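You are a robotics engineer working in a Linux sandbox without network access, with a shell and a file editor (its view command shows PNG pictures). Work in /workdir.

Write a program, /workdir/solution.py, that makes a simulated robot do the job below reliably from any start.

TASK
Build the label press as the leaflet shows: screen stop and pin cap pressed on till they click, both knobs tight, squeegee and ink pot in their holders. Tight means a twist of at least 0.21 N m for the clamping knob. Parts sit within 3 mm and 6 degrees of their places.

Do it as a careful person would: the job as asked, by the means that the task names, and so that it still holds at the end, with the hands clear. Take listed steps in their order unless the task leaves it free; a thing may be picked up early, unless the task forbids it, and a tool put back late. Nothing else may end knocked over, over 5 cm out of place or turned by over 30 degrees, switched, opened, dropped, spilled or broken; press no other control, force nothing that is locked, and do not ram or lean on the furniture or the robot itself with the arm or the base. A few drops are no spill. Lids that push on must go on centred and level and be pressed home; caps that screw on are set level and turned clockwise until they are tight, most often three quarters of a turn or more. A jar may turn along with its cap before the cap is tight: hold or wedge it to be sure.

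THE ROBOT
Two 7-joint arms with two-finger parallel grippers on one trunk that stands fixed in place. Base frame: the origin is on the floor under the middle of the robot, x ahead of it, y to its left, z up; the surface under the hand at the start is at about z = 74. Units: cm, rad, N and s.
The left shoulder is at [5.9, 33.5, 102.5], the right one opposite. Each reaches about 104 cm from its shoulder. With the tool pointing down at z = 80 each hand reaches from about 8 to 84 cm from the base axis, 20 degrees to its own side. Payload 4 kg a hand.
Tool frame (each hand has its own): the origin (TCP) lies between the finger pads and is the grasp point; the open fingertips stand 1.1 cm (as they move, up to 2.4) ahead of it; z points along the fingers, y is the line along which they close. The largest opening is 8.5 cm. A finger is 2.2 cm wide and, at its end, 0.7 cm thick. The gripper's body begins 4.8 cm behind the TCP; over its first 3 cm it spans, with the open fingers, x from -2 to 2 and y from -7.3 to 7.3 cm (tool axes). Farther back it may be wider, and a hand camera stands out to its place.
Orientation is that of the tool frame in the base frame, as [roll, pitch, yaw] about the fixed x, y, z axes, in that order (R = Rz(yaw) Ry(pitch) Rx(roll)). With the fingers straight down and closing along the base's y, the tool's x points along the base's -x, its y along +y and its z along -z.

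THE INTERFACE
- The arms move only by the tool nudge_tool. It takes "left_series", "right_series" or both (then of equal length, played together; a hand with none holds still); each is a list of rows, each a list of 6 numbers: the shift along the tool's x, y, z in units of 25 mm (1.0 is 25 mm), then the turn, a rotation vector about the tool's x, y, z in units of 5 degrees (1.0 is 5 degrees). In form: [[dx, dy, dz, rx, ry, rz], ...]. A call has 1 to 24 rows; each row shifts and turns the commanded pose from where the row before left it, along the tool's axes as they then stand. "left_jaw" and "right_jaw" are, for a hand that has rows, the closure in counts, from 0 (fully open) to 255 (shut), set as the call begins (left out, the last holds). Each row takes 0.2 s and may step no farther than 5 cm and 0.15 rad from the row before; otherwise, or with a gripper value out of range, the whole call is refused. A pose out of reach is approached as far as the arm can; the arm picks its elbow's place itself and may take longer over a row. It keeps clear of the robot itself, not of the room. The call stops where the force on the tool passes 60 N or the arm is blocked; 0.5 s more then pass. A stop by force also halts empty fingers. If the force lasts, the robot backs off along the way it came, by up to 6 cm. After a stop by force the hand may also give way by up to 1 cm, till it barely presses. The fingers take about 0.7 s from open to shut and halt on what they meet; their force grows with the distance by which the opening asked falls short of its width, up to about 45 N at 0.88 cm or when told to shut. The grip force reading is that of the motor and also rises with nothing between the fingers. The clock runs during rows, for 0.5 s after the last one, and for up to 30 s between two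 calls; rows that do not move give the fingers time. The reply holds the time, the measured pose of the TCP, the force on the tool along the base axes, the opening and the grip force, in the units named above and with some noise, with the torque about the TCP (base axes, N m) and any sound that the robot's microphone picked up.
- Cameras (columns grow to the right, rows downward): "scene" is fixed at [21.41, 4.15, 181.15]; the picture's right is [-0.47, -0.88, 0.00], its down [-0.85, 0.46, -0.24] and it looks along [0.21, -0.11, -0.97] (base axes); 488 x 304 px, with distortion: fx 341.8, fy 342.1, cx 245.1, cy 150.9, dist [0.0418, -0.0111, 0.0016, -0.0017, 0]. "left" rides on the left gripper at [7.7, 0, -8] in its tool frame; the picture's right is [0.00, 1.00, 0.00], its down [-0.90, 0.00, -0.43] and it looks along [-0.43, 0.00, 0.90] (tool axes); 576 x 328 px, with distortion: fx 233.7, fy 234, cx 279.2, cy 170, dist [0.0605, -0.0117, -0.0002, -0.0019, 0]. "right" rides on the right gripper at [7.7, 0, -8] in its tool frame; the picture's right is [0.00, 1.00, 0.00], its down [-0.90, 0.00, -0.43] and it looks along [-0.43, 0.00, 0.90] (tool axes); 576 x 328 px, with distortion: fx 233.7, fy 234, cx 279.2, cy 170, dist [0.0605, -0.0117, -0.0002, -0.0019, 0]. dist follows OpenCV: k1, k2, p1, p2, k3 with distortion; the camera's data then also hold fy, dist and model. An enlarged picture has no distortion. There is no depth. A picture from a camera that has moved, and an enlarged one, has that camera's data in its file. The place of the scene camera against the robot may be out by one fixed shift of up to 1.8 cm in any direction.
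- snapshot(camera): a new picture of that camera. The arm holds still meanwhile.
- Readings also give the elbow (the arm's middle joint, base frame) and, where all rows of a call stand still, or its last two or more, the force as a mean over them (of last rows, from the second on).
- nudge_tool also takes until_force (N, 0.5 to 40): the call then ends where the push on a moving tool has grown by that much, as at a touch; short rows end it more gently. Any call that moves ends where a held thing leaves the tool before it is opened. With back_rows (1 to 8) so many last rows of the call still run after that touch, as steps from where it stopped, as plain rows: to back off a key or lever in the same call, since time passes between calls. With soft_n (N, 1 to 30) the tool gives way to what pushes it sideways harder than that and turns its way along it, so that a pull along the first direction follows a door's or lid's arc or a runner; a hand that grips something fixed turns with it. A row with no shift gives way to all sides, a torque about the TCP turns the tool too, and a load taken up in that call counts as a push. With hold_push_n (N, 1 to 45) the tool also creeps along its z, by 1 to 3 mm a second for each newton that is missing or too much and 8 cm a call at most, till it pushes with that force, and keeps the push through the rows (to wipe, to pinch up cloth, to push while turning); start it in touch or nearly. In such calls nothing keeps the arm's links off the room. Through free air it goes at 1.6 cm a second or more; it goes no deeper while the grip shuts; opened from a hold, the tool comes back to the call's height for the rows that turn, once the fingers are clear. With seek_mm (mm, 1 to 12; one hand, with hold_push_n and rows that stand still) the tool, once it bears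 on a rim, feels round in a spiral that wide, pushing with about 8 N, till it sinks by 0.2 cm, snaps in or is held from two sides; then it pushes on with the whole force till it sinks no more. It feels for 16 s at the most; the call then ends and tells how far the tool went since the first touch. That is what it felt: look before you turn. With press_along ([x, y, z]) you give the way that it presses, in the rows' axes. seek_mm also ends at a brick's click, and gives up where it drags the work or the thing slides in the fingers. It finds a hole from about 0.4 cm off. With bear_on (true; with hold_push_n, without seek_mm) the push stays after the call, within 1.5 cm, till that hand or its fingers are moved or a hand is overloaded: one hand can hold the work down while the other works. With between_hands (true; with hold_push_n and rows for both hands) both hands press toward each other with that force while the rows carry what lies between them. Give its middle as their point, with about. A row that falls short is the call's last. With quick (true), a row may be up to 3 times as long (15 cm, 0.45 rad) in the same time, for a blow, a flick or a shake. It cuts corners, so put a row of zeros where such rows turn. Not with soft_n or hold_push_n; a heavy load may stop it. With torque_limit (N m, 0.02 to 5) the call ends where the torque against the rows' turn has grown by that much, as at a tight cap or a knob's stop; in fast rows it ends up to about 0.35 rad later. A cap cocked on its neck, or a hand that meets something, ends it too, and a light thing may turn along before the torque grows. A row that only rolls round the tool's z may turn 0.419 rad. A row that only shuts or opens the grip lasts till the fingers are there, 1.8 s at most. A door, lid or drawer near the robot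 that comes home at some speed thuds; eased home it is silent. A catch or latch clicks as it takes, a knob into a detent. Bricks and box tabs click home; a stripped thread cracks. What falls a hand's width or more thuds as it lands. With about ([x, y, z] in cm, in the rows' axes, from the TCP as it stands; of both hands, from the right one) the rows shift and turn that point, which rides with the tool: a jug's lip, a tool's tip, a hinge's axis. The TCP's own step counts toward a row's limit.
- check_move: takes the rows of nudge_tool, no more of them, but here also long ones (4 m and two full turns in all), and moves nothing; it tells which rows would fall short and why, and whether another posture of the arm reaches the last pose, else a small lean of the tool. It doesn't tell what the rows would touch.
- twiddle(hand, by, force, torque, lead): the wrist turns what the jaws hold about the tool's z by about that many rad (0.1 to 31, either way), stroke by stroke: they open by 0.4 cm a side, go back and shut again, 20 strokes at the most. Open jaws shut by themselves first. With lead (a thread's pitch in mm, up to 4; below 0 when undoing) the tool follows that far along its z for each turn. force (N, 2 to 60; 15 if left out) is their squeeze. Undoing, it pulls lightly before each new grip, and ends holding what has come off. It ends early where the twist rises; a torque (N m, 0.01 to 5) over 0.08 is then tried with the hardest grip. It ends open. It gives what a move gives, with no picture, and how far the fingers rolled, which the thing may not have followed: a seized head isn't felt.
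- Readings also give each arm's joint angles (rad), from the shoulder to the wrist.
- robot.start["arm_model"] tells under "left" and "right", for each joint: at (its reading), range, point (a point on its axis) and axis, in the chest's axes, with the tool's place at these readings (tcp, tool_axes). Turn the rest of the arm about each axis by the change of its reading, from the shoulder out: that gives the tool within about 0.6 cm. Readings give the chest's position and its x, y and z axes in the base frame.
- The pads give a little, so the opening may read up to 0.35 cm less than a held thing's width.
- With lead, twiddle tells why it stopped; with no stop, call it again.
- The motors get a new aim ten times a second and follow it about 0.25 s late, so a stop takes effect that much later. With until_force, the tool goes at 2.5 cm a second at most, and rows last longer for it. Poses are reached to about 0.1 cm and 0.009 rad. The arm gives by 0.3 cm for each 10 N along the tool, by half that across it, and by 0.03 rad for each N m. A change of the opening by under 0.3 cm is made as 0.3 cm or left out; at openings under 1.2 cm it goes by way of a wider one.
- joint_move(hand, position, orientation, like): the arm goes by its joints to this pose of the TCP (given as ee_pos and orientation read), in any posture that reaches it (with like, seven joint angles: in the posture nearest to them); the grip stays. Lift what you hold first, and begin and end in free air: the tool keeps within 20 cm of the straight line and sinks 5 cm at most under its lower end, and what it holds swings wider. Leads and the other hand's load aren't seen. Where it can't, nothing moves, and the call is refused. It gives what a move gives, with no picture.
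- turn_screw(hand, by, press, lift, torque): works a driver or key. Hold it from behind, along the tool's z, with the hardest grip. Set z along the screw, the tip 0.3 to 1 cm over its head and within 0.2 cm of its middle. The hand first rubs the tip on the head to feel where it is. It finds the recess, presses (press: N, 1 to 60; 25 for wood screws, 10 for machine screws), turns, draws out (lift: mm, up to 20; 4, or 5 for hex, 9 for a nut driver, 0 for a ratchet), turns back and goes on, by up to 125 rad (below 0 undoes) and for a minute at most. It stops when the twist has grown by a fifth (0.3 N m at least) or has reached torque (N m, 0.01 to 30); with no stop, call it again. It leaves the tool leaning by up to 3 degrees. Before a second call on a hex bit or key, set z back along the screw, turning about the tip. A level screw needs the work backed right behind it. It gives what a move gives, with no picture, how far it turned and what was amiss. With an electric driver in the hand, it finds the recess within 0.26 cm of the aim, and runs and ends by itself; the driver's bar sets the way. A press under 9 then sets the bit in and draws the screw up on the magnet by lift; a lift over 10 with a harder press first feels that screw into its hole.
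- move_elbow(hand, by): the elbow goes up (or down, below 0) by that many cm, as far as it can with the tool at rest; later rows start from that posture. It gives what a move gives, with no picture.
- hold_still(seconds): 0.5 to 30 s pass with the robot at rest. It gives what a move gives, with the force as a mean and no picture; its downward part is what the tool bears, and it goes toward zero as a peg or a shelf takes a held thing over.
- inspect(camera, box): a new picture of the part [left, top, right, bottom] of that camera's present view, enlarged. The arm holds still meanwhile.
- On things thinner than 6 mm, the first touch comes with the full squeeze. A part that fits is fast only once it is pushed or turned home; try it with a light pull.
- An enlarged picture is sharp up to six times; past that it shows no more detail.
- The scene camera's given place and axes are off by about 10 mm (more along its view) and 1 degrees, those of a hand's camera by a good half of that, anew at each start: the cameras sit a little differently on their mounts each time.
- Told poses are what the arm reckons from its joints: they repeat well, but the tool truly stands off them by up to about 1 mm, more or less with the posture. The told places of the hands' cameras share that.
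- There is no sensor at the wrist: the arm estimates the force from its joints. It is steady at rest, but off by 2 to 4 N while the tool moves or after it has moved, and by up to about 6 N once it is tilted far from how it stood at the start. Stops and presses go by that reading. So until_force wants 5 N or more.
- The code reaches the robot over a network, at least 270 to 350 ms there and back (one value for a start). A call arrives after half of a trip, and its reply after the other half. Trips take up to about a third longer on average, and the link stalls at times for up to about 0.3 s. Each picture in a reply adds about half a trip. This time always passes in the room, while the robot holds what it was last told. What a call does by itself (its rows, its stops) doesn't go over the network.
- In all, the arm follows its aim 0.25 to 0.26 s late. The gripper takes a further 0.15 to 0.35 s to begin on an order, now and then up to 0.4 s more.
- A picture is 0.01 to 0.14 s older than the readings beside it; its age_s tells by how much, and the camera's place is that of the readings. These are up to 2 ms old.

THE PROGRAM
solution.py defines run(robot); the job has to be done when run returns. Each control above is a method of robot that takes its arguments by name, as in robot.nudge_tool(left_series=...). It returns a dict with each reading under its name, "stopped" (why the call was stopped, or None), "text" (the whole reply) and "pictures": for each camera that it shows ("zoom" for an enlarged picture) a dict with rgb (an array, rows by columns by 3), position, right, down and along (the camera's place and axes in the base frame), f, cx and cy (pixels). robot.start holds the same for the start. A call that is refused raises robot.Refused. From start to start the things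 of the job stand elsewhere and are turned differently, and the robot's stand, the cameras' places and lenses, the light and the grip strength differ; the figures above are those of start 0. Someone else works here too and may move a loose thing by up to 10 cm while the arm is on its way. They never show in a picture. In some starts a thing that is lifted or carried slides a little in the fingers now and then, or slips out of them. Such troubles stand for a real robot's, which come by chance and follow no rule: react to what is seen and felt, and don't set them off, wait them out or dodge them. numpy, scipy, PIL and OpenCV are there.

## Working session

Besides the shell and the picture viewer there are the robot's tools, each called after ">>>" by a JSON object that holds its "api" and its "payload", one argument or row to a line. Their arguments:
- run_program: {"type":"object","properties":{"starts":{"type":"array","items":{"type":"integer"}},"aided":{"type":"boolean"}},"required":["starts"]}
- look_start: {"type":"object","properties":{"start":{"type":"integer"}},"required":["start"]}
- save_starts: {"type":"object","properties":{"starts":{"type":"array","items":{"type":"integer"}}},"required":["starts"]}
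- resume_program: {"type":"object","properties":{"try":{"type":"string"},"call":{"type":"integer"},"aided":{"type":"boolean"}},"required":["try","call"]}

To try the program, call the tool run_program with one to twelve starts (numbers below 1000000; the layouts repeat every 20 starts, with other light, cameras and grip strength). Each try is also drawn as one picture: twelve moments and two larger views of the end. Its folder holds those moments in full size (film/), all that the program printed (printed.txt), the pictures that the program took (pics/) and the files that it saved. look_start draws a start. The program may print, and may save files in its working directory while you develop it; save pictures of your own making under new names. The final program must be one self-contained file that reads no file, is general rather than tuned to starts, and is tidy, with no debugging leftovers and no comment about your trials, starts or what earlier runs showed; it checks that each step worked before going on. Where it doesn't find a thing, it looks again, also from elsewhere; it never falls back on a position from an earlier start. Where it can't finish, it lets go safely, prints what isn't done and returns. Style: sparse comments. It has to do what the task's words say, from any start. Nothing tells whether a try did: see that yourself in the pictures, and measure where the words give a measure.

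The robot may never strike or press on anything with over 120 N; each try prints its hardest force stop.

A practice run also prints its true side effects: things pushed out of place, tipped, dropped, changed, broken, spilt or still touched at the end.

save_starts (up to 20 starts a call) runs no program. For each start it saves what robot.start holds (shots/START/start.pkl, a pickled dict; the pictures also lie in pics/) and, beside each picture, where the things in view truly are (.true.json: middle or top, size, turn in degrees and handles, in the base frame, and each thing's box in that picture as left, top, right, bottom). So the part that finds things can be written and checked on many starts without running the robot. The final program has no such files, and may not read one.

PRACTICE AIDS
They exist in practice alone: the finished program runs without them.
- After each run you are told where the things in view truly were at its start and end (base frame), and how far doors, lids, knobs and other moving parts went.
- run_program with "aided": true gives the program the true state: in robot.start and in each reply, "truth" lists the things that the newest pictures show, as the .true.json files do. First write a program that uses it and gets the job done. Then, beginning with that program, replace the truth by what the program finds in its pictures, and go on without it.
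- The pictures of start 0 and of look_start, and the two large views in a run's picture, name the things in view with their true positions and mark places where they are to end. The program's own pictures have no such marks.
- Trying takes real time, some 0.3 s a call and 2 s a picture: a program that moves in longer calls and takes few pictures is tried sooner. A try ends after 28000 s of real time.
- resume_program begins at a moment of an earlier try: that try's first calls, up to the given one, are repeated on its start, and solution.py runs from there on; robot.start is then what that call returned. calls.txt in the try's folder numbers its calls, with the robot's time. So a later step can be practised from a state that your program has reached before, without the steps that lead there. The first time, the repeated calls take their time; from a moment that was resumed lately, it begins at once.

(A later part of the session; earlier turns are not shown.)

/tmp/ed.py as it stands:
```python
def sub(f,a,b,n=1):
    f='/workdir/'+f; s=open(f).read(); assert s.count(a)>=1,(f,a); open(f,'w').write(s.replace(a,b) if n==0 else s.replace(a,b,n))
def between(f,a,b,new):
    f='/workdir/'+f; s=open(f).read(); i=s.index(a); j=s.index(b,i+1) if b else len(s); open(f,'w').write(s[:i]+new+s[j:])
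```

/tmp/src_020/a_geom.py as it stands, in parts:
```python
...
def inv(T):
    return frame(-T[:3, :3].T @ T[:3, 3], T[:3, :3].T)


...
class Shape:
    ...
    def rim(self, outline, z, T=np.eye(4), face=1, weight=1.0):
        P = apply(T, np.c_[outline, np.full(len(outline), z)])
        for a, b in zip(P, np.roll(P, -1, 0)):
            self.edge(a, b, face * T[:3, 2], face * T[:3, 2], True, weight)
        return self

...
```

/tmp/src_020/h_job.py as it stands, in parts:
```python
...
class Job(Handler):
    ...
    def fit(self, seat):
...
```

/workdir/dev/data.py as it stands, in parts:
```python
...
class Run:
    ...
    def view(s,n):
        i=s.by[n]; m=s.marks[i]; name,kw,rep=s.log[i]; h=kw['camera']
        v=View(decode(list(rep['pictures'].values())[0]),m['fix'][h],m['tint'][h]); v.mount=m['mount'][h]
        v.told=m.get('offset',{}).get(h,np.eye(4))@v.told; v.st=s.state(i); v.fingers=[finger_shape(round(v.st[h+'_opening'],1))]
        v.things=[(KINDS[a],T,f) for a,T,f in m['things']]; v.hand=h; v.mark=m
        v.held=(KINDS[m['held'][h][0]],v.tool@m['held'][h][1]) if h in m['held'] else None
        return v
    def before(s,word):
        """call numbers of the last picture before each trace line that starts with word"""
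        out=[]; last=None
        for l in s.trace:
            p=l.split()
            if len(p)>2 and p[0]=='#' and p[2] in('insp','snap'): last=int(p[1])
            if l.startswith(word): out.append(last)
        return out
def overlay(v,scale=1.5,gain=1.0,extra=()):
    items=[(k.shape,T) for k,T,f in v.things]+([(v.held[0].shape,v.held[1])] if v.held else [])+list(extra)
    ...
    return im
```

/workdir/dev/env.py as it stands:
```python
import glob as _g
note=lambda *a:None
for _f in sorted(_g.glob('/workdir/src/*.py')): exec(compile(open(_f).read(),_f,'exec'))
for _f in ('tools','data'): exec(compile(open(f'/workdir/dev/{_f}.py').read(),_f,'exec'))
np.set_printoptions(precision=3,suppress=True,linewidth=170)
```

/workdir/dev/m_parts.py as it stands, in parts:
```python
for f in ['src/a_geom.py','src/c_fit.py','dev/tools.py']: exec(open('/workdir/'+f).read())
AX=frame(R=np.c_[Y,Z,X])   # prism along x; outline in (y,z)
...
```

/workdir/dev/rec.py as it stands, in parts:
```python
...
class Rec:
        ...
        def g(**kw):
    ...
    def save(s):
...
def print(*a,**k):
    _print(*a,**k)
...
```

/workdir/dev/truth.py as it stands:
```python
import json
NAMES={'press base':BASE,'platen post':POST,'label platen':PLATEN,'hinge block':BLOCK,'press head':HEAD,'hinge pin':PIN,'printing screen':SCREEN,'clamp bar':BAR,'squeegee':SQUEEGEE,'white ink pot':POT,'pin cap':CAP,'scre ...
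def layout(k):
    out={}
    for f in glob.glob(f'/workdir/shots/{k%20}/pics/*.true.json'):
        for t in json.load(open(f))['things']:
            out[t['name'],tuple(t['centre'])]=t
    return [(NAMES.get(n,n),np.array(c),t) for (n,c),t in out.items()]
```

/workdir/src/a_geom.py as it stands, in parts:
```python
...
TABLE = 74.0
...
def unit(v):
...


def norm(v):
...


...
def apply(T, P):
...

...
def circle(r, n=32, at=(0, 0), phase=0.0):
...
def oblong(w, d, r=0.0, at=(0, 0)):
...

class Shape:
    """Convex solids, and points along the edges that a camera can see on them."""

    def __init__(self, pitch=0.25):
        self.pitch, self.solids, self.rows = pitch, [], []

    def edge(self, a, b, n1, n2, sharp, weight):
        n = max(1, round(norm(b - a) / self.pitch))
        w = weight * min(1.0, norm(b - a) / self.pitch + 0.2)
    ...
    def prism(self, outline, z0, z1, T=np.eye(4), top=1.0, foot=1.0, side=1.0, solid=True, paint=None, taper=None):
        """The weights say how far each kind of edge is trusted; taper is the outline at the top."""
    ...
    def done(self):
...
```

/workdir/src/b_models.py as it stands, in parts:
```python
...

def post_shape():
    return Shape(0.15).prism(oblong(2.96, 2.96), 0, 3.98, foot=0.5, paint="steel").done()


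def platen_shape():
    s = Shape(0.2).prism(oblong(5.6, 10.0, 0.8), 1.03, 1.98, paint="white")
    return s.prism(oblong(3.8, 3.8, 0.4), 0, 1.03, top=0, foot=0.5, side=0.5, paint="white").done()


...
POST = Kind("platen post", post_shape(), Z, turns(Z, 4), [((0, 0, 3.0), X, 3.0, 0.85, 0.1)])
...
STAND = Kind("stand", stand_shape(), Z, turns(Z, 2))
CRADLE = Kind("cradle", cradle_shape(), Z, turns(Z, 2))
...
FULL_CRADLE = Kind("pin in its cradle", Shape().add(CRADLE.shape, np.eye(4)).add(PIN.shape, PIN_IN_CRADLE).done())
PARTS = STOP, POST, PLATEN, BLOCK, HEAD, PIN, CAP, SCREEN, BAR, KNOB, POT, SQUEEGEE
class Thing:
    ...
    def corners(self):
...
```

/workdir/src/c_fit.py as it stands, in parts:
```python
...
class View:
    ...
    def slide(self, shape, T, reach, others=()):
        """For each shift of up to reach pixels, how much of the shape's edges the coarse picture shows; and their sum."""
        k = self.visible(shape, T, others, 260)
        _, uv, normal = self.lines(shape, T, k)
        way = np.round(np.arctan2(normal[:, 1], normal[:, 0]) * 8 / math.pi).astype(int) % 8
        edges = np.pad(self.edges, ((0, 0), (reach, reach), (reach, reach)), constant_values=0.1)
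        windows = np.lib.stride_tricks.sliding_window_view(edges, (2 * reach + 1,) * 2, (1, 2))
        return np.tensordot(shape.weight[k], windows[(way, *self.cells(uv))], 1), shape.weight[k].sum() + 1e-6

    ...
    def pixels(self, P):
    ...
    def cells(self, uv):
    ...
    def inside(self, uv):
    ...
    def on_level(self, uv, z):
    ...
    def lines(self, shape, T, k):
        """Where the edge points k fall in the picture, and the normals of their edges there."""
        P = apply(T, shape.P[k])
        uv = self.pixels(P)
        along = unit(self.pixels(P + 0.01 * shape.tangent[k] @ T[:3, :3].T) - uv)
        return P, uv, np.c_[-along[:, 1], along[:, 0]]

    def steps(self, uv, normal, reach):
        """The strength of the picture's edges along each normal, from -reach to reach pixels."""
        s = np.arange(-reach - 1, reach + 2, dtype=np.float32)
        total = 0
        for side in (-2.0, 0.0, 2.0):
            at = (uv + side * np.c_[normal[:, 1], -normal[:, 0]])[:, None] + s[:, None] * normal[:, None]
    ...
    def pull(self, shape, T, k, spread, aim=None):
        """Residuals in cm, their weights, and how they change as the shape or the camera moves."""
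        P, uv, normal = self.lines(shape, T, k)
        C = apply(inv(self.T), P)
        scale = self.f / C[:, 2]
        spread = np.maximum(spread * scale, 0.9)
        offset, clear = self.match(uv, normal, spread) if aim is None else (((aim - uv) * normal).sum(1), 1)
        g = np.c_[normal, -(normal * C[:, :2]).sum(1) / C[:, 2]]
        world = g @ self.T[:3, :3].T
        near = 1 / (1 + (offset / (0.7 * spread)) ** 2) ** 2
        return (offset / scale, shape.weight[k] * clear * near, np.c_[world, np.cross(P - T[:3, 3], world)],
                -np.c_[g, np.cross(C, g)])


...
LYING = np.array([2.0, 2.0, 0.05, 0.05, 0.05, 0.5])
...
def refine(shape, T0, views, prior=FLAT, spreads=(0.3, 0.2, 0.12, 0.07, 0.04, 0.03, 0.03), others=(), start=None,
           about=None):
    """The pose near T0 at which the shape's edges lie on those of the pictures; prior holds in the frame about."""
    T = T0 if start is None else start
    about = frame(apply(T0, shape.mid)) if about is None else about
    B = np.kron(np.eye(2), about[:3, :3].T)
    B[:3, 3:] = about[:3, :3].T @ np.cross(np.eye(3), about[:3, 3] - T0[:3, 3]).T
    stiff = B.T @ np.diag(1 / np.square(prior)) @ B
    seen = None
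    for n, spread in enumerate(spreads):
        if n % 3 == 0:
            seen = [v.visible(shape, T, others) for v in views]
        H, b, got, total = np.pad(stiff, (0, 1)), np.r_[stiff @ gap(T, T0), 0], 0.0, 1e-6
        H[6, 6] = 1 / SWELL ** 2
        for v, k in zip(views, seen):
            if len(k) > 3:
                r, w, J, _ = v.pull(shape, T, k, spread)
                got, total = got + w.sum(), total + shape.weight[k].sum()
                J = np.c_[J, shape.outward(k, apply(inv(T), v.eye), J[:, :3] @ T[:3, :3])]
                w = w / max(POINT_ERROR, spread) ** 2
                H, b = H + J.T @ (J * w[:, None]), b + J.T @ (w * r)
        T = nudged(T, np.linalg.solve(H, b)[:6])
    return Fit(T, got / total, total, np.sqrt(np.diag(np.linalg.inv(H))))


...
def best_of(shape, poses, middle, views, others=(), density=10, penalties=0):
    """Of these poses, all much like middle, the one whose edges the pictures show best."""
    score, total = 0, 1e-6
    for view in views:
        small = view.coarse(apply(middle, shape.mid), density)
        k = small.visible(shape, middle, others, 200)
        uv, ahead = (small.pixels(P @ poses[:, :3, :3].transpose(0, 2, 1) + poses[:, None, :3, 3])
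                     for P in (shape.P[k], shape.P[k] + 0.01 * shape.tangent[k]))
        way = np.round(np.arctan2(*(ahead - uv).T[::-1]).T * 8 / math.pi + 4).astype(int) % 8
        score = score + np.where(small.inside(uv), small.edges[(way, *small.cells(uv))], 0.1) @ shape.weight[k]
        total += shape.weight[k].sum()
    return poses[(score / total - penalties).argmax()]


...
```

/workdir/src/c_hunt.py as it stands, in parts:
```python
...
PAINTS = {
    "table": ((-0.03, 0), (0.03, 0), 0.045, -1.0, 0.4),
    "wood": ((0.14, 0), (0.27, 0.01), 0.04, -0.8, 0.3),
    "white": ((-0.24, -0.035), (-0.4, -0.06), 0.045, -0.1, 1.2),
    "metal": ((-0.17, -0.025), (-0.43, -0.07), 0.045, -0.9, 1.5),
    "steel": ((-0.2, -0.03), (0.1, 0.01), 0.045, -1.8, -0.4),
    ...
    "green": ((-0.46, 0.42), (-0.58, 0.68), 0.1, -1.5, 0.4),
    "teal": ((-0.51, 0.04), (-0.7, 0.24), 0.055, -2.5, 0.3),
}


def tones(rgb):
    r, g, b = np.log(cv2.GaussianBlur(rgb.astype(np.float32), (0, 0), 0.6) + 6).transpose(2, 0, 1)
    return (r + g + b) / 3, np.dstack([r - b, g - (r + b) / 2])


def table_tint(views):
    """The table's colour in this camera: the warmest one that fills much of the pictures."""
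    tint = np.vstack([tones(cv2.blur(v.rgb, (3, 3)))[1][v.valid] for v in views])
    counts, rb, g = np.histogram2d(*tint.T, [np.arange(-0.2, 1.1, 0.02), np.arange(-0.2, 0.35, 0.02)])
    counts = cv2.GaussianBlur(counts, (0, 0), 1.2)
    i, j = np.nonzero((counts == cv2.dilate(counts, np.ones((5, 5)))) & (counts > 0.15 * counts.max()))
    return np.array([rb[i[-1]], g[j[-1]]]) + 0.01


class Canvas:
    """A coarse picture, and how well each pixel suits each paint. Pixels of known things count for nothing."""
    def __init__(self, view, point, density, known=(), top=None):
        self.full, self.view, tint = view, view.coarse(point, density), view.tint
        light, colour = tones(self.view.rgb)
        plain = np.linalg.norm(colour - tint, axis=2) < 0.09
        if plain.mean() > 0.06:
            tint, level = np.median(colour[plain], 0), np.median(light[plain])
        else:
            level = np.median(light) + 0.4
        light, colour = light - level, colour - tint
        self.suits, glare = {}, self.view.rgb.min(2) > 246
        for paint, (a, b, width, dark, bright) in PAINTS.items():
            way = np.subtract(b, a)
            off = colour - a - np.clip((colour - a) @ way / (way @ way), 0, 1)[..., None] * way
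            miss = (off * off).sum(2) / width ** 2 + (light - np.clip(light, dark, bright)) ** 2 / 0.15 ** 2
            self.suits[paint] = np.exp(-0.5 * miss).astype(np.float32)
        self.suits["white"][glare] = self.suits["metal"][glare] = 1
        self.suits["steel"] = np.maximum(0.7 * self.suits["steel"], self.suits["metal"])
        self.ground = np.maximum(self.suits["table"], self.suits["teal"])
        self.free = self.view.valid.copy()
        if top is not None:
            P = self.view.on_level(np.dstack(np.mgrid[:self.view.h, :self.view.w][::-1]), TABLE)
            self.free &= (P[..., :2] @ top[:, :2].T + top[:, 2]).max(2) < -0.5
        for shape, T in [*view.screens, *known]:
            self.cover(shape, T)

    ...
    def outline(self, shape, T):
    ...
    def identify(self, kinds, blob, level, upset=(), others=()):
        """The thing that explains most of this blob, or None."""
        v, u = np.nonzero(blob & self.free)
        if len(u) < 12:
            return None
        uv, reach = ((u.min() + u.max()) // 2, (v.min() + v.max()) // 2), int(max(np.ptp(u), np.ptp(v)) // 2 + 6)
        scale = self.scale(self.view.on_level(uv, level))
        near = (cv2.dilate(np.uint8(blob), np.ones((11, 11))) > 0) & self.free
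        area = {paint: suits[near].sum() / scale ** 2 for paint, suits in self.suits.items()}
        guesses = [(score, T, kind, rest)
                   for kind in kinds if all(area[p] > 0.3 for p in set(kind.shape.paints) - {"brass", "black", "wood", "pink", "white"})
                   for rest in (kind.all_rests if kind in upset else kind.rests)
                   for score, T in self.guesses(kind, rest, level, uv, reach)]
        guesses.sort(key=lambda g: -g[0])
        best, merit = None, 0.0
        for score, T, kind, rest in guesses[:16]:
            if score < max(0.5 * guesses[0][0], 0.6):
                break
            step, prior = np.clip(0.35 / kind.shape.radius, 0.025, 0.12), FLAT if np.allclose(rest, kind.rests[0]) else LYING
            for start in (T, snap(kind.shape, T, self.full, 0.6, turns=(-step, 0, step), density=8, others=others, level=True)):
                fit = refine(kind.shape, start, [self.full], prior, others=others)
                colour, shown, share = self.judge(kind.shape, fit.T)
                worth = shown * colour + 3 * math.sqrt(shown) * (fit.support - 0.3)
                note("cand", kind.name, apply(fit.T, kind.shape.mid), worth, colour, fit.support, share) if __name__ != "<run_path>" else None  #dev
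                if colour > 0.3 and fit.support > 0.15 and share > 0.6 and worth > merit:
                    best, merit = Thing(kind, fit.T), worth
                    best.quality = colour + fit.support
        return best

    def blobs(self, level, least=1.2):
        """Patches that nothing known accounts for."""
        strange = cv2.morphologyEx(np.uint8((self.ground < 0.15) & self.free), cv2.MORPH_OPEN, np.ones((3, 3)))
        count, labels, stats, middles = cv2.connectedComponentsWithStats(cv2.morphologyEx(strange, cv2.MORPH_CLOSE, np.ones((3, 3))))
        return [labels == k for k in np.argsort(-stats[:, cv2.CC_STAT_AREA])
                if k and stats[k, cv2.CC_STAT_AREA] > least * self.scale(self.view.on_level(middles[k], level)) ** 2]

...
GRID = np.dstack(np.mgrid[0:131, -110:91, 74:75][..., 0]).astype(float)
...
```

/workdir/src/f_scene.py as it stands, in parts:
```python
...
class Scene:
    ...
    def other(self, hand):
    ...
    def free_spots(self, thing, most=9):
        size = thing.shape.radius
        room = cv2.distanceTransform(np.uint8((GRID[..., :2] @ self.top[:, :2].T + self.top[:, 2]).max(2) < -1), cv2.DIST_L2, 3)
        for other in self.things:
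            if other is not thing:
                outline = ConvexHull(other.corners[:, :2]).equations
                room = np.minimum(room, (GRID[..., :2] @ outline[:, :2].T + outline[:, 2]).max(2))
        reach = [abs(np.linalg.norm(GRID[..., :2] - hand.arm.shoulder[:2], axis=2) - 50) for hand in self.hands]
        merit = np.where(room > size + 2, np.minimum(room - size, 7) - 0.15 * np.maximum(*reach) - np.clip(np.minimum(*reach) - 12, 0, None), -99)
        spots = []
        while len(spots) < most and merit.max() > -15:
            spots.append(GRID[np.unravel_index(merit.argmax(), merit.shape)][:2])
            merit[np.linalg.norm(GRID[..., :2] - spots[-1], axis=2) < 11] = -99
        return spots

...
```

View /workdir/view/a.png

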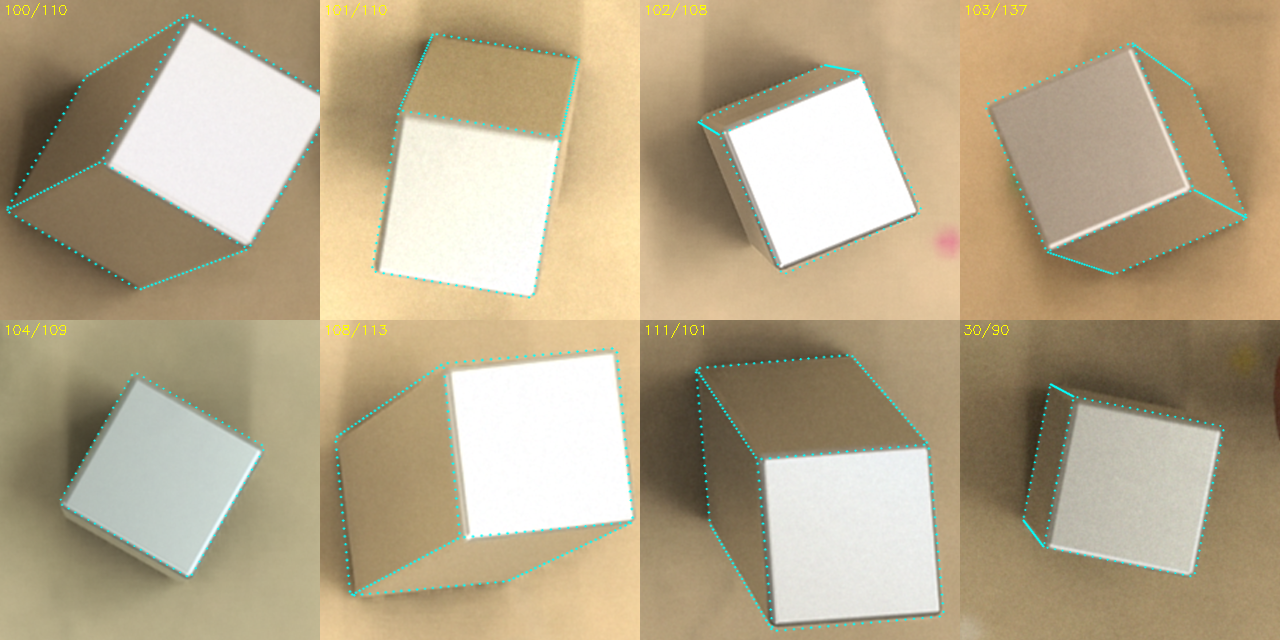

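```bash
cd /workdir && python3 - <<'E'
exec(open('/tmp/ed.py').read())
sub('src/b_models.py','''    return Shape(0.15).prism(oblong(2.96, 2.96), 0, 3.98, foot=0.5, paint="steel").done()''',
'''    s = Shape(0.15).prism(oblong(2.97, 2.97), 0, 3.98, top=0, foot=0, side=0.6, paint="steel")
    return s.rim(oblong(2.83, 2.83), 3.99).rim(oblong(2.97, 2.97), 0.05, face=-1, weight=0.0).done()''')
E
cat > /tmp/postdim.py <<'E'
exec(open('dev/env.py').read()); exec(open('dev/truth.py').read())
import os
def mk(top,body,w):
    s = Shape(0.15).prism(oblong(body, body), 0.04, 3.93, top=-w, foot=0.5, side=0.6, paint="steel")
    return s.rim(oblong(top, top), 3.99).done()
data=[]
for d in sorted(glob.glob('runs/020_start*')):
    d=os.path.basename(d); R=Run(d)
    for n,l in zip(R.before('relook'),[l for l in R.trace if l.startswith('relook')]):
        if 'platen post' in l and n in R.by:
            v=R.view(n); T=[T for k,T,f in v.things if k is POST]
            at=[a for kk,a,t in layout(int(d[-3:])) if kk is POST][0]
            if T and T[0][2,2]>0.99 and norm((T[0][:3,3]-at)[:2])<1: data.append((v,T[0])); break
print(len(data))
for top,body,w in ((2.96,2.96,0),(2.88,2.96,0),(2.84,2.96,0),(2.8,2.96,0),(2.76,2.96,0),(2.84,3.0,0),(2.84,2.96,0.5),(2.8,3.0,0.5)):
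    sh=mk(top,body,w); r=[]
    for v,T in data:
        f=refine(sh,T,[v]); g=refine(sh,f.T,[v],np.array([2,2,1,.002,.002,.5])); r.append((f.support,(g.T-f.T)[2,3]))
    r=np.array(r); print(top,body,w,'support',np.percentile(r[:,0],[0,50]).round(2),'dz',r[:,1].mean().round(2),r[:,1].std().round(2))
E
python3 - <<'E'
exec(open('/tmp/ed.py').read())
f='src/c_fit.py'
sub(f,'''        """Where the edge points k fall in the picture, and the normals of their edges there."""
        P = apply(T, shape.P[k])
        uv = self.pixels(P)
        along = unit(self.pixels(P + 0.01 * shape.tangent[k] @ T[:3, :3].T) - uv)
        return P, uv, np.c_[-along[:, 1], along[:, 0]]
''','''        """Where the edge points k fall in the picture, and the normals of their edges there."""
        P = apply(T, shape.P[k])
        uv = self.pixels(P)
        along = unit(self.pixels(P + 0.01 * shape.tangent[k] @ T[:3, :3].T) - uv)
        return P, uv, np.c_[-along[:, 1], along[:, 0]]

    def weights(self, shape, T, k):
        """An edge counts for less where it is foreshortened."""
        ray = unit(apply(inv(T), self.eye) - shape.P[k])
        return shape.weight[k] * np.linalg.norm(np.cross(ray, shape.tangent[k]), axis=1)
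''')
sub(f,'return np.tensordot(shape.weight[k], windows[(way, *self.cells(uv))], 1), shape.weight[k].sum() + 1e-6','weights = self.weights(shape, T, k)\n        return np.tensordot(weights, windows[(way, *self.cells(uv))], 1), weights.sum() + 1e-6')
sub(f,'shape.weight[k] * clear * near','self.weights(shape, T, k) * clear * near')
sub(f,'total + shape.weight[k].sum()','total + v.weights(shape, T, k).sum()',0)
sub(f,'''        score = score + np.where(small.inside(uv), small.edges[(way, *small.cells(uv))], 0.1) @ shape.weight[k]
        total += shape.weight[k].sum()
''','''        weights = small.weights(shape, middle, k)
        score = score + np.where(small.inside(uv), small.edges[(way, *small.cells(uv))], 0.1) @ weights
        total += weights.sum()
''')
E
python3 /tmp/postdim.py
```

```text
10
2.96 2.96 0 support [0.41 0.5 ] dz -0.36 0.32
2.88 2.96 0 support [0.2  0.48] dz -0.08 0.34
2.84 2.96 0 support [0.2  0.46] dz 0.07 0.31
2.8 2.96 0 support [0.3  0.47] dz 0.16 0.31
2.76 2.96 0 support [0.27 0.39] dz 0.31 0.26
2.84 3.0 0 support [0.35 0.5 ] dz -0.02 0.3
2.84 2.96 0.5 support [0.3  0.44] dz 0.06 0.29
2.8 3.0 0.5 support [0.25 0.45] dz 0.14 0.31
```

```bash
cd /workdir && python3 - <<'E'
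exec(open('/tmp/ed.py').read())
between('src/b_models.py','def post_shape','def platen_shape','''def post_shape():
    s = Shape(0.15).prism(oblong(2.99, 2.99), 0.03, 3.97, top=0, foot=0.5, side=0.6, paint="steel")
    return s.rim(oblong(2.86, 2.86), 3.99).rim(oblong(2.86, 2.86), 0.01, face=-1).done()


''')
f='src/c_hunt.py'
between(f,'''        self.free = self.view.valid.copy()''','        for shape, T in [*view.screens','''        self.free, self.over = self.view.valid.copy(), True
        if top is not None:
            uv = np.dstack(np.mgrid[:self.view.h, :self.view.w][::-1])
            self.over, raised = (beyond(top, self.view.on_level(uv, TABLE + z)) < -0.5 for z in (0, 5))
            self.free &= self.over | raised
''')
sub(f,'np.uint8((self.ground < 0.15) & self.free)','np.uint8((self.ground < 0.15) & self.free & self.over)')
sub('src/a_geom.py','''class Shape:''','''def beyond(edges, P):
    """How far the points lie outside a convex outline on the level."""
    return (P[..., :2] @ edges[:, :2].T + edges[:, 2]).max(-1)


class Shape:''')
f='src/f_scene.py'
sub(f,'(GRID[..., :2] @ self.top[:, :2].T + self.top[:, 2]).max(2) < -1','beyond(self.top, GRID) < -1')
sub(f,'''                outline = ConvexHull(other.corners[:, :2]).equations
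                room = np.minimum(room, (GRID[..., :2] @ outline[:, :2].T + outline[:, 2]).max(2))
''','''                room = np.minimum(room, beyond(ConvexHull(other.corners[:, :2]).equations, GRID))
''')
E
OMP_NUM_THREADS=1 python3 dev/t_id2.py N | grep -v "009_start40\|cradle True" | cut -c1-150
```

```text
020_start101 121 knob False -> screen stop | good None | rival screen stop 4.66 0.56 0.18 0.81
020_start101 153 knob False -> knob | good None | rival screen stop 4.70 0.53 0.29 0.82
020_start103 116 platen post False -> platen post | good None | rival ink pot 13.73 0.78 0.13 0.85
020_start107 96 pin in its cradle False -> cradle | good 36.21 0.87 0.18 1.00 | rival cradle 37.30 0.89 0.50 1.00
020_start109 143 platen post False -> None | good None | rival None
020_start111 129 knob False -> None | good None | rival press head 13.13 0.32 0.04 0.65
248 of 266
clamp bar          n 18 colour [0.64 0.73 0.79] support [0.38 0.44 0.61] share [1. 1. 1.]
hinge block        n 36 colour [0.36 0.72 0.81] support [0.26 0.34 0.44] share [0.55 1.   1.  ]
ink pot            n 18 colour [0.69 0.71 0.85] support [0.32 0.4  0.44] share [1. 1. 1.]
knob               n 33 colour [0.46 0.58 0.63] support [0.21 0.31 0.42] share [1. 1. 1.]
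pin cap            n 18 colour [0.48 0.5  0.59] support [0.32 0.44 0.5 ] share [1. 1. 1.]
pin in its cradle  n 20 colour [0.72 0.77 0.85] support [0.18 0.29 0.39] share [0.51 0.95 1.  ]
platen             n 19 colour [0.51 0.87 0.9 ] support [0.31 0.57 0.76] share [1. 1. 1.]
platen post        n 17 colour [0.46 0.52 0.69] support [0.31 0.35 0.47] share [1. 1. 1.]
press head         n 18 colour [0.68 0.7  0.74] support [0.31 0.34 0.47] share [1. 1. 1.]
screen             n 18 colour [0.59 0.65 0.74] support [0.53 0.56 0.72] share [1. 1. 1.]
screen stop        n 18 colour [0.6  0.63 0.69] support [0.43 0.5  0.57] share [1. 1. 1.]
squeegee           n 18 colour [0.45 0.56 0.78] support [0.21 0.28 0.52] share [0.94 1.   1.  ]
```

```bash
cd /workdir && cat > /tmp/idshow.py <<'E'
exec(open('dev/env.py').read()); exec(open('dev/truth.py').read())
ims=[];labels=[]
for a in sys.argv[2:]:
    d,n=a.split(':'); n=int(n); R=Run(d); k=int(d.split('start')[1]); L=layout(k)
    v=R.view(n); c=v.on_level((v.w/2,v.h/2),75.5); kind,at,t=min(L,key=lambda x:norm((x[1]-c)[:2]))
    bodies=[(kk.shape,T) for kk,T,f in v.things]; lv=v.mark['level']
    cv=Canvas(v,at,7,bodies,v.mark['top']); r=kind.shape.radius+0.5
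    area=np.zeros(cv.free.shape,np.uint8); cv2.fillConvexPoly(area,cv2.convexHull(np.int32(cv.view.pixels(at+np.c_[circle(r,16),np.zeros(16)]))),1); area=area>0
    patch=np.any([b&area for b in cv.blobs(lv,0.8)]+[area&False],0)
    rows=[]; note=lambda *a: rows.append(a[1:]) if a[0]=='cand' else None
    th=cv.identify([*PARTS,STAND,CRADLE,FULL_CRADLE],patch,lv,PARTS if 'U' in sys.argv[1] else (),[b for b in bodies if norm(apply(b[1],b[0].mid)-at)<10+b[0].radius])
    print(a,kind.name,at,patch.sum(),[(x[0],x[1].round(1).tolist(),*np.round(x[2:],2).tolist()) for x in sorted(rows,key=lambda x:-x[2])[:4]])
    v.things=[(th.kind,th.T,0)] if th else []
    im=overlay(v,0.8); m=cv2.resize(np.uint8(np.dstack([cv.free*120,patch*255,cv.over*120])),im.shape[1::-1],interpolation=0)
    ims+= [im,m]; labels+=[a,'']
save('a.png',ims,4,0.7,labels)
E
python3 /tmp/idshow.py N 020_start101:121 020_start111:129 020_start103:116 020_start109:143 020_start107:96 020_start101:153
```

```text
020_start101:121 knob [ 20.1 -12.7  75.1] 381 [('screen stop', [18.5, -13.3, 74.8], 4.66, 0.56, 0.18, 0.81), ('screen stop', [18.2, -13.7, 74.8], 4.6, 0.57, 0.18, 0.72), ('knob', [18.9, -13.3, 75.0], 4.27, 0.59, 0.14, 0.99), ('knob', [18.8, -13.0, 75.0], 4.23, 0.62, 0.12, 0.97)]
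020_start111:129 knob [ 32.5 -50.2  75.1] 302 [('press head', [30.4, -53.9, 75.6], 13.13, 0.32, 0.04, 0.65), ('press head', [29.8, -53.3, 75.6], 9.64, 0.3, 0.05, 0.83), ('press head', [29.6, -53.2, 75.6], 9.62, 0.3, 0.05, 0.82), ('press head', [29.9, -53.2, 75.6], 9.45, 0.28, 0.03, 0.61)]
020_start103:116 platen post [36.4 -8.2 76. ] 392 [('ink pot', [34.0, -7.0, 75.9], 13.73, 0.78, 0.13, 0.85), ('ink pot', [34.0, -7.1, 75.9], 13.19, 0.77, 0.1, 0.85), ('platen post', [34.5, -7.4, 75.9], 12.22, 0.7, 0.17, 1.0), ('press head', [33.1, -4.7, 75.6], 11.36, 0.34, 0.19, 0.64)]
020_start109:143 platen post [ 19.9 -30.7  76. ] 0 []
020_start107:96 hinge pin [56.4 13.4 76.4] 2176 [('cradle', [56.4, 13.9, 75.3], 37.3, 0.89, 0.5, 1.0), ('pin in its cradle', [56.5, 13.2, 75.7], 36.21, 0.87, 0.18, 1.0), ('pin in its cradle', [56.5, 13.2, 75.7], 35.64, 0.88, 0.13, 1.0), ('cradle', [56.4, 13.9, 75.3], 32.25, 0.9, 0.23, 1.0)]
020_start101:153 knob [ 20.9 -35.3  75.1] 231 [('knob', [17.5, -35.2, 75.0], 5.66, 0.92, 0.32, 0.64), ('knob', [18.4, -35.3, 75.0], 5.54, 0.85, 0.2, 0.88), ('screen stop', [18.3, -35.5, 74.8], 4.7, 0.53, 0.29, 0.82), ('platen post', [19.2, -35.4, 75.9], 4.45, 0.25, 0.39, 0.84)]
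```

View /workdir/view/a.png

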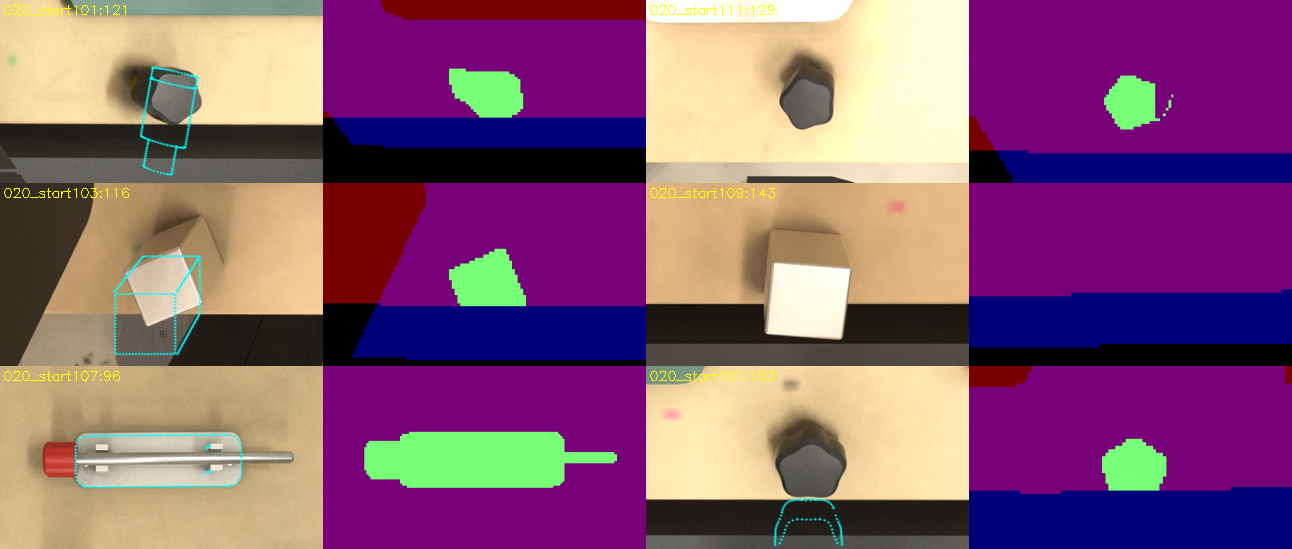

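```bash
cd /workdir && cat > /tmp/t.py <<'E'
exec(open('dev/env.py').read())
R=Run('020_start109'); v=R.view(143); at=np.array([19.9,-30.7,78])
cv=Canvas(v,at,7,[],v.mark['top']); 
print(v.tint,[(k.name,apply(T,k.shape.mid).round(1)) for k,T,f in v.things if norm(T[:3,3]-at)<12])
l,c=tones(cv.view.rgb)
for p in (at,at+[4,5,-4],at+[1.5,0,-2]):
    ij=cv.view.cells(cv.view.pixels(p)); print(cv.view.rgb[ij],l[ij],c[ij],{k:round(float(s[ij]),2) for k,s in cv.suits.items() if s[ij]>0.05},cv.ground[ij],cv.free[ij],cv.over[ij])
E
python3 /tmp/t.py
```

```text
[0.55 0.07] []
[254 254 232] 5.5311494 [0.091 0.045] {'white': 0.3, 'metal': 0.43, 'steel': 0.43, 'teal': 0.32} 0.31516483 True False
[220 178 127] 5.175749 [0.532 0.061] {'table': 1.0, 'brass': 0.1} 0.99964184 True True
[160 125  84] 4.8299255 [0.609 0.072] {'table': 0.74, 'wood': 0.15, 'steel': 0.62, 'brass': 0.38} 0.74448603 True True
```

```bash
cd /workdir && python3 - <<'E'
exec(open('/tmp/ed.py').read())
f='src/c_hunt.py'
sub(f,'self.suits, glare = {}, self.view.rgb.min(2) > 246','self.suits, glare = {}, (np.median(self.view.rgb, 2) > 246) & (colour[..., 0] < -0.17)')
sub(f,'''        self.suits["white"][glare] = self.suits["metal"][glare] = 1
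''','''        self.suits["white"][glare], self.suits["metal"][glare], self.suits["teal"][glare] = 1, 1, 0
''')
between(f,'''        self.free, self.over = ''','        for shape, T in [*view.screens','''        self.free = self.view.valid.copy()
        if top is not None:
            self.free &= beyond(top, self.view.on_level(np.dstack(np.mgrid[:self.view.h, :self.view.w][::-1]), TABLE)) < -0.5
''')
sub(f,' & self.free & self.over)',' & self.free)')
sub(f,'''                worth = shown * colour + 3 * math.sqrt(shown) * (fit.support - 0.3)
''','''                worth = shown * colour + 3 * math.sqrt(min(shown, 20)) * (fit.support - 0.3)
                worth *= 0.87 if kind is CRADLE or prior is LYING else 1
''')
sub(f,'fit.support > 0.15 and share > 0.6 and worth > merit','fit.support > 0.15 and share > max(0.35, 0.9 - 1.5 * fit.support) and worth > merit')
E
sed -i 's/cv.over\*120/cv.free*0/' /tmp/idshow.py
OMP_NUM_THREADS=1 python3 dev/t_id2.py N | grep -v "009_start40" | cut -c1-150;  OMP_NUM_THREADS=1 python3 dev/t_id2.py U | grep -v "009_start40\| n [0-9]" | cut -c1-150
```

```text
020_start101 121 knob True -> knob | good 5.85 0.56 0.39 0.93 | rival screen stop 4.87 0.84 0.25 0.48
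020_start103 116 platen post False -> screen stop | good None | rival stand 5.78 0.79 0.15 0.43
020_start107 96 pin in its cradle True -> pin in its cradle | good 37.01 0.87 0.18 1.00 | rival cradle 31.58 0.90 0.50 1.00
020_start108 122 press head True -> press head | good 48.86 0.74 0.46 1.00 | rival platen 39.68 0.62 0.27 1.00
020_start109 119 knob False -> None | good None | rival press head 5.22 0.16 0.03 0.70
020_start111 120 hinge block False -> None | good None | rival press head 53.05 0.91 0.02 0.70
020_start111 129 knob False -> None | good None | rival press head 28.55 0.58 0.03 0.72
251 of 266
clamp bar          n 18 colour [0.64 0.73 0.79] support [0.38 0.44 0.61] share [1. 1. 1.]
hinge block        n 35 colour [0.38 0.72 0.81] support [0.26 0.34 0.44] share [0.55 1.   1.  ]
ink pot            n 18 colour [0.69 0.72 0.85] support [0.32 0.4  0.44] share [1. 1. 1.]
knob               n 34 colour [0.5  0.58 0.63] support [0.21 0.31 0.42] share [0.9 1.  1. ]
pin cap            n 18 colour [0.48 0.5  0.59] support [0.32 0.44 0.5 ] share [1. 1. 1.]
pin in its cradle  n 20 colour [0.76 0.77 0.86] support [0.18 0.28 0.39] share [0.51 0.95 1.  ]
platen             n 19 colour [0.85 0.87 0.91] support [0.31 0.57 0.76] share [0.99 0.99 1.  ]
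platen post        n 18 colour [0.46 0.51 0.72] support [0.31 0.36 0.47] share [0.57 0.95 1.  ]
press head         n 18 colour [0.69 0.71 0.75] support [0.31 0.34 0.47] share [1. 1. 1.]
screen             n 18 colour [0.6  0.66 0.75] support [0.53 0.56 0.72] share [1. 1. 1.]
screen stop        n 18 colour [0.6  0.63 0.69] support [0.43 0.5  0.57] share [1. 1. 1.]
squeegee           n 18 colour [0.45 0.56 0.78] support [0.21 0.28 0.52] share [0.94 1.   1.  ]
008_start30 111 press head True -> press head | good 57.99 0.92 0.57 1.00 | rival press head 47.54 0.88 0.34 1.00
020_start101 121 knob True -> knob | good 5.85 0.56 0.39 0.93 | rival screen stop 4.87 0.84 0.25 0.48
020_start103 116 platen post False -> platen post | good None | rival platen post 5.79 0.60 0.34 0.44
020_start103 125 press head True -> press head | good 57.54 0.89 0.48 1.00 | rival press head 46.96 0.77 0.48 1.00
020_start103 137 platen post True -> platen post | good 9.34 0.57 0.31 1.00 | rival platen post 8.33 0.45 0.39 1.00
020_start104 119 press head True -> press head | good 44.93 0.71 0.51 1.00 | rival press head 39.99 0.85 0.29 1.00
020_start104 120 hinge block True -> hinge block | good 9.41 0.82 0.55 1.00 | rival hinge block 8.32 0.82 0.56 1.00
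020_start106 116 press head True -> press head | good 45.07 0.71 0.34 1.00 | rival press head 37.16 0.73 0.12 1.00
020_start106 137 platen post True -> platen post | good 10.50 0.78 0.50 0.83 | rival platen post 9.52 0.81 0.51 0.68
020_start107 96 pin in its cradle True -> pin in its cradle | good 37.01 0.87 0.18 1.00 | rival cradle 31.58 0.90 0.50 1.00
020_start107 118 press head True -> press head | good 47.76 0.76 0.58 1.00 | rival press head 41.55 0.84 0.35 1.00
020_start107 119 hinge block True -> hinge block | good 20.85 0.83 0.26 1.00 | rival hinge block 19.88 0.87 0.16 1.00
020_start108 122 press head True -> press head | good 48.86 0.74 0.46 1.00 | rival press head 40.32 0.74 0.24 1.00
020_start109 117 press head True -> press head | good 44.87 0.71 0.53 1.00 | rival press head 40.06 0.84 0.41 1.00
020_start109 119 knob False -> None | good None | rival press head 5.22 0.16 0.03 0.70
020_start109 143 platen post True -> platen post | good 5.53 0.51 0.45 0.57 | rival platen post 5.23 0.52 0.47 0.49
020_start110 129 press head True -> press head | good 56.92 0.91 0.55 1.00 | rival press head 45.62 0.85 0.32 1.00
020_start111 120 hinge block False -> None | good None | rival press head 53.05 0.91 0.02 0.70
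020_start111 129 knob False -> None | good None | rival press head 28.55 0.58 0.03 0.72
250 of 266
```

```bash
cd /workdir && cat > /tmp/t.py <<'E'
exec(open('dev/env.py').read())
ims=[]
for d,n in (('020_start111',129),('020_start111',120),('020_start109',119),('020_start109',98),('020_start109',143),('020_start101',110)):
    R=Run(d); v=R.view(n); at=v.on_level((v.w/2,v.h/2),75)
    cv=Canvas(v,at,7,[],v.mark['top']); l,c=tones(cv.view.rgb); plain=np.linalg.norm(c-v.tint,axis=2)<0.09
    print(d,n,v.tint,plain.mean().round(2),np.median(cv.view.rgb[plain],0),np.median(cv.view.rgb.reshape(-1,3),0),np.percentile(cv.view.rgb.reshape(-1,3),85,axis=0))
    ims+=[v.rgb[...,::-1].copy(),cv2.resize(np.uint8(np.dstack([cv.suits['metal'],cv.suits['table'],cv.suits['white']])*255),(v.w,v.h),interpolation=0)]
save('a.png',ims,4,0.55)
E
python3 /tmp/t.py
```

```text
020_start111 129 [0.47 0.07] 0.25 [254. 219. 163.] [254. 233. 179.] [255. 255. 218.]
020_start111 120 [0.47 0.07] 0.12 [253. 213. 159.] [254. 247. 186.] [255. 255. 198.]
020_start109 119 [0.55 0.07] 0.18 [240. 193. 138.] [255. 235. 172.] [255. 245. 182.]
020_start109 98 [0.47 0.07] 0.85 [226. 192. 141.] [227. 192. 142.] [238. 203. 151.]
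020_start109 143 [0.55 0.07] 0.61 [218. 176. 124.] [212. 170. 120.] [231. 185. 131.]
020_start101 110 [0.45 0.09] 0.7 [248. 217. 163.] [252. 220. 166.] [254. 237. 180.]
```

View /workdir/view/a.png

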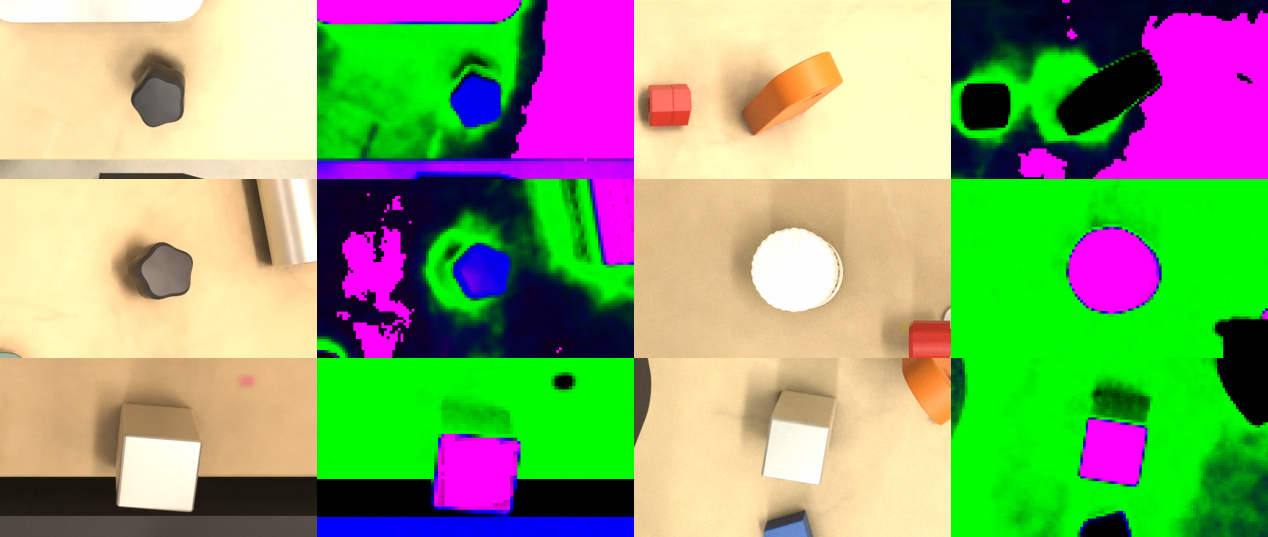

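```bash
cd /workdir && python3 - <<'E'
exec(open('/tmp/ed.py').read())
f='src/c_hunt.py'
between(f,'def tones(rgb)','def table_tint','''def tones(rgb, tint=None):
    """Brightness and colour. With a tint, burnt-out channels are taken to be as that tint would have them."""
    rgb = cv2.GaussianBlur(rgb.astype(np.float32), (0, 0), 0.6)
    r, g, b = np.log(rgb + 6).transpose(2, 0, 1)
    if tint is not None:
        r = np.maximum(r, (b + tint[0]) * (rgb[..., 0] > BURNT))
        g = np.maximum(g, (b + tint[0] / 2 + tint[1]) * (rgb[..., 1] > BURNT))
    return (r + g + b) / 3, np.dstack([r - b, g - (r + b) / 2])


def suiting(paint, light, colour):
    a, b, width, dark, bright = PAINTS[paint]
    way = np.subtract(b, a)
    off = colour - a - np.clip((colour - a) @ way / (way @ way), 0, 1)[..., None] * way
    return np.float32(np.exp(-0.5 * ((off * off).sum(2) / width ** 2 + (light - np.clip(light, dark, bright)) ** 2 / 0.15 ** 2)))


''')
sub(f,'''    "teal": ((-0.51, 0.04), (-0.7, 0.24), 0.055, -2.5, 0.3),
}
''','''    "teal": ((-0.51, 0.04), (-0.7, 0.24), 0.055, -2.5, 0.3),
}
BURNT = 247
''')
between(f,'''        light, colour = tones(self.view.rgb)''','''        self.suits["steel"] = np''','''        light, colour = tones(self.view.rgb, tint)
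        plain = (np.linalg.norm(colour - tint, axis=2) < 0.09) & (self.view.rgb[..., 2] < BURNT)
        if plain.mean() > 0.06:
            tint, level = np.median(colour[plain], 0), np.median(light[plain])
        else:
            level = np.median(light) + 0.4
        burnt = self.view.rgb > BURNT
        glare = burnt.all(2) | burnt[..., :2].all(2) & (light > level + 0.35)
        table = suiting("table", light - level, colour - tint) * ~glare
        light, colour = tones(self.view.rgb)
        self.suits = {paint: suiting(paint, light - level, colour - tint) * ~glare * (1 - table * burnt[..., 0]) for paint in PAINTS}
        self.suits["table"], self.suits["white"][glare], self.suits["metal"][glare] = table, 1, 1
''')
E
python3 /tmp/t.py >/dev/null
OMP_NUM_THREADS=1 python3 dev/t_id2.py N | grep -v "009_start40" | cut -c1-150
```

```text
020_start103 116 platen post False -> screen stop | good None | rival stand 5.78 0.79 0.15 0.43
020_start107 96 pin in its cradle True -> pin in its cradle | good 37.01 0.87 0.18 1.00 | rival cradle 31.57 0.89 0.50 1.00
020_start108 122 press head True -> press head | good 46.32 0.70 0.46 1.00 | rival platen 37.79 0.59 0.30 1.00
020_start109 97 squeegee False -> None | good 15.62 0.28 0.56 1.00 | rival None
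020_start109 118 hinge block False -> None | good 5.20 0.25 0.63 1.00 | rival None
020_start111 119 press head False -> screen stop | good 11.64 0.15 0.42 1.00 | rival screen stop 7.57 0.83 0.06 1.00
255 of 266
clamp bar          n 18 colour [0.64 0.73 0.79] support [0.38 0.44 0.61] share [1. 1. 1.]
hinge block        n 37 colour [0.25 0.65 0.81] support [0.26 0.33 0.43] share [0.55 1.   1.  ]
ink pot            n 18 colour [0.54 0.7  0.84] support [0.32 0.4  0.44] share [1. 1. 1.]
knob               n 36 colour [0.5  0.6  0.64] support [0.21 0.31 0.42] share [0.9 1.  1. ]
pin cap            n 18 colour [0.48 0.5  0.59] support [0.32 0.44 0.5 ] share [1. 1. 1.]
pin in its cradle  n 21 colour [0.74 0.77 0.85] support [0.18 0.26 0.39] share [0.51 1.   1.  ]
platen             n 19 colour [0.8  0.87 0.91] support [0.31 0.57 0.76] share [0.99 0.99 1.  ]
platen post        n 19 colour [0.44 0.49 0.68] support [0.23 0.33 0.46] share [0.57 0.96 1.  ]
press head         n 18 colour [0.15 0.66 0.75] support [0.31 0.34 0.47] share [1. 1. 1.]
screen             n 18 colour [0.59 0.63 0.74] support [0.53 0.56 0.72] share [1. 1. 1.]
screen stop        n 18 colour [0.48 0.63 0.69] support [0.43 0.5  0.57] share [1. 1. 1.]
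squeegee           n 18 colour [0.28 0.55 0.78] support [0.21 0.28 0.52] share [0.94 1.   1.  ]
```

View /workdir/view/a.png

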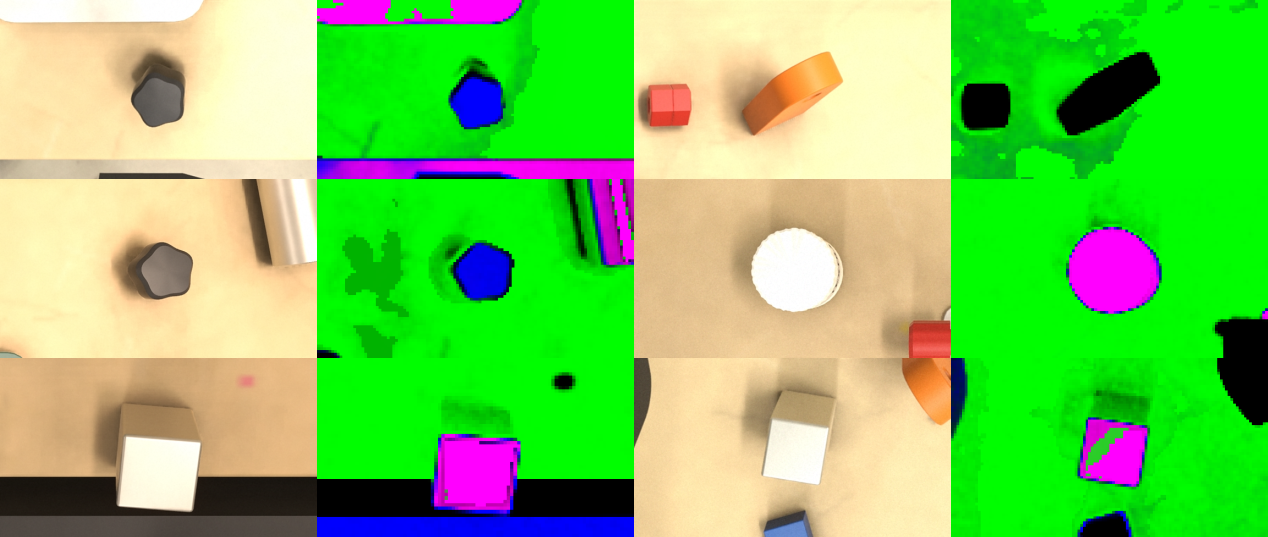

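```bash
cd /workdir && python3 - <<'E'
exec(open('/tmp/ed.py').read())
f='src/c_hunt.py'
sub(f,'glare = burnt.all(2) | burnt[..., :2].all(2) & (light > level + 0.35)','glare = burnt[..., 0] & (self.view.rgb[..., 2] > 226) & (self.view.rgb[..., 1] > 235) | burnt[..., 1] & (light > level + 0.35)')
sub(f,'if colour > 0.3 and fit.support > 0.15 and','if colour > max(0.15, 0.6 - fit.support) and fit.support > 0.15 and')
E
sed -i "s/for d,n in .*/for d,n in (('020_start111',129),('020_start111',119),('020_start109',118),('020_start109',97),('020_start103',116),('020_start101',110)):/; s/cv.suits\['white'\]/np.maximum(cv.suits['orange'],cv.suits['wood'])/" /tmp/t.py; python3 /tmp/t.py 
OMP_NUM_THREADS=1 python3 dev/t_id2.py N | grep -v "009_start40\| n [0-9]" | cut -c1-150
```

```text
020_start111 129 [0.47 0.07] 0.25 [254. 219. 163.] [254. 233. 179.] [255. 255. 218.]
020_start111 119 [0.47 0.07] 0.08 [242. 206. 155.] [254. 246. 185.] [255. 253. 193.]
020_start109 118 [0.55 0.07] 0.45 [254. 206. 148.] [254. 219. 157.] [255. 236. 173.]
020_start109 97 [0.47 0.07] 0.49 [249. 211. 155.] [249. 210. 153.] [254. 236. 178.]
020_start103 116 [0.51 0.05] 0.65 [180. 145. 101.] [167. 140.  99.] [224. 188. 139.]
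020_start101 110 [0.45 0.09] 0.7 [248. 217. 163.] [252. 220. 166.] [254. 237. 180.]
020_start103 116 platen post False -> screen stop | good None | rival stand 5.78 0.79 0.15 0.43
020_start103 125 press head True -> press head | good 57.59 0.89 0.48 1.00 | rival platen 46.25 0.72 0.42 1.00
020_start107 96 pin in its cradle True -> pin in its cradle | good 37.01 0.87 0.18 1.00 | rival cradle 31.58 0.90 0.50 1.00
020_start108 122 press head True -> press head | good 49.40 0.75 0.46 1.00 | rival platen 41.00 0.64 0.30 1.00
255 of 266
```

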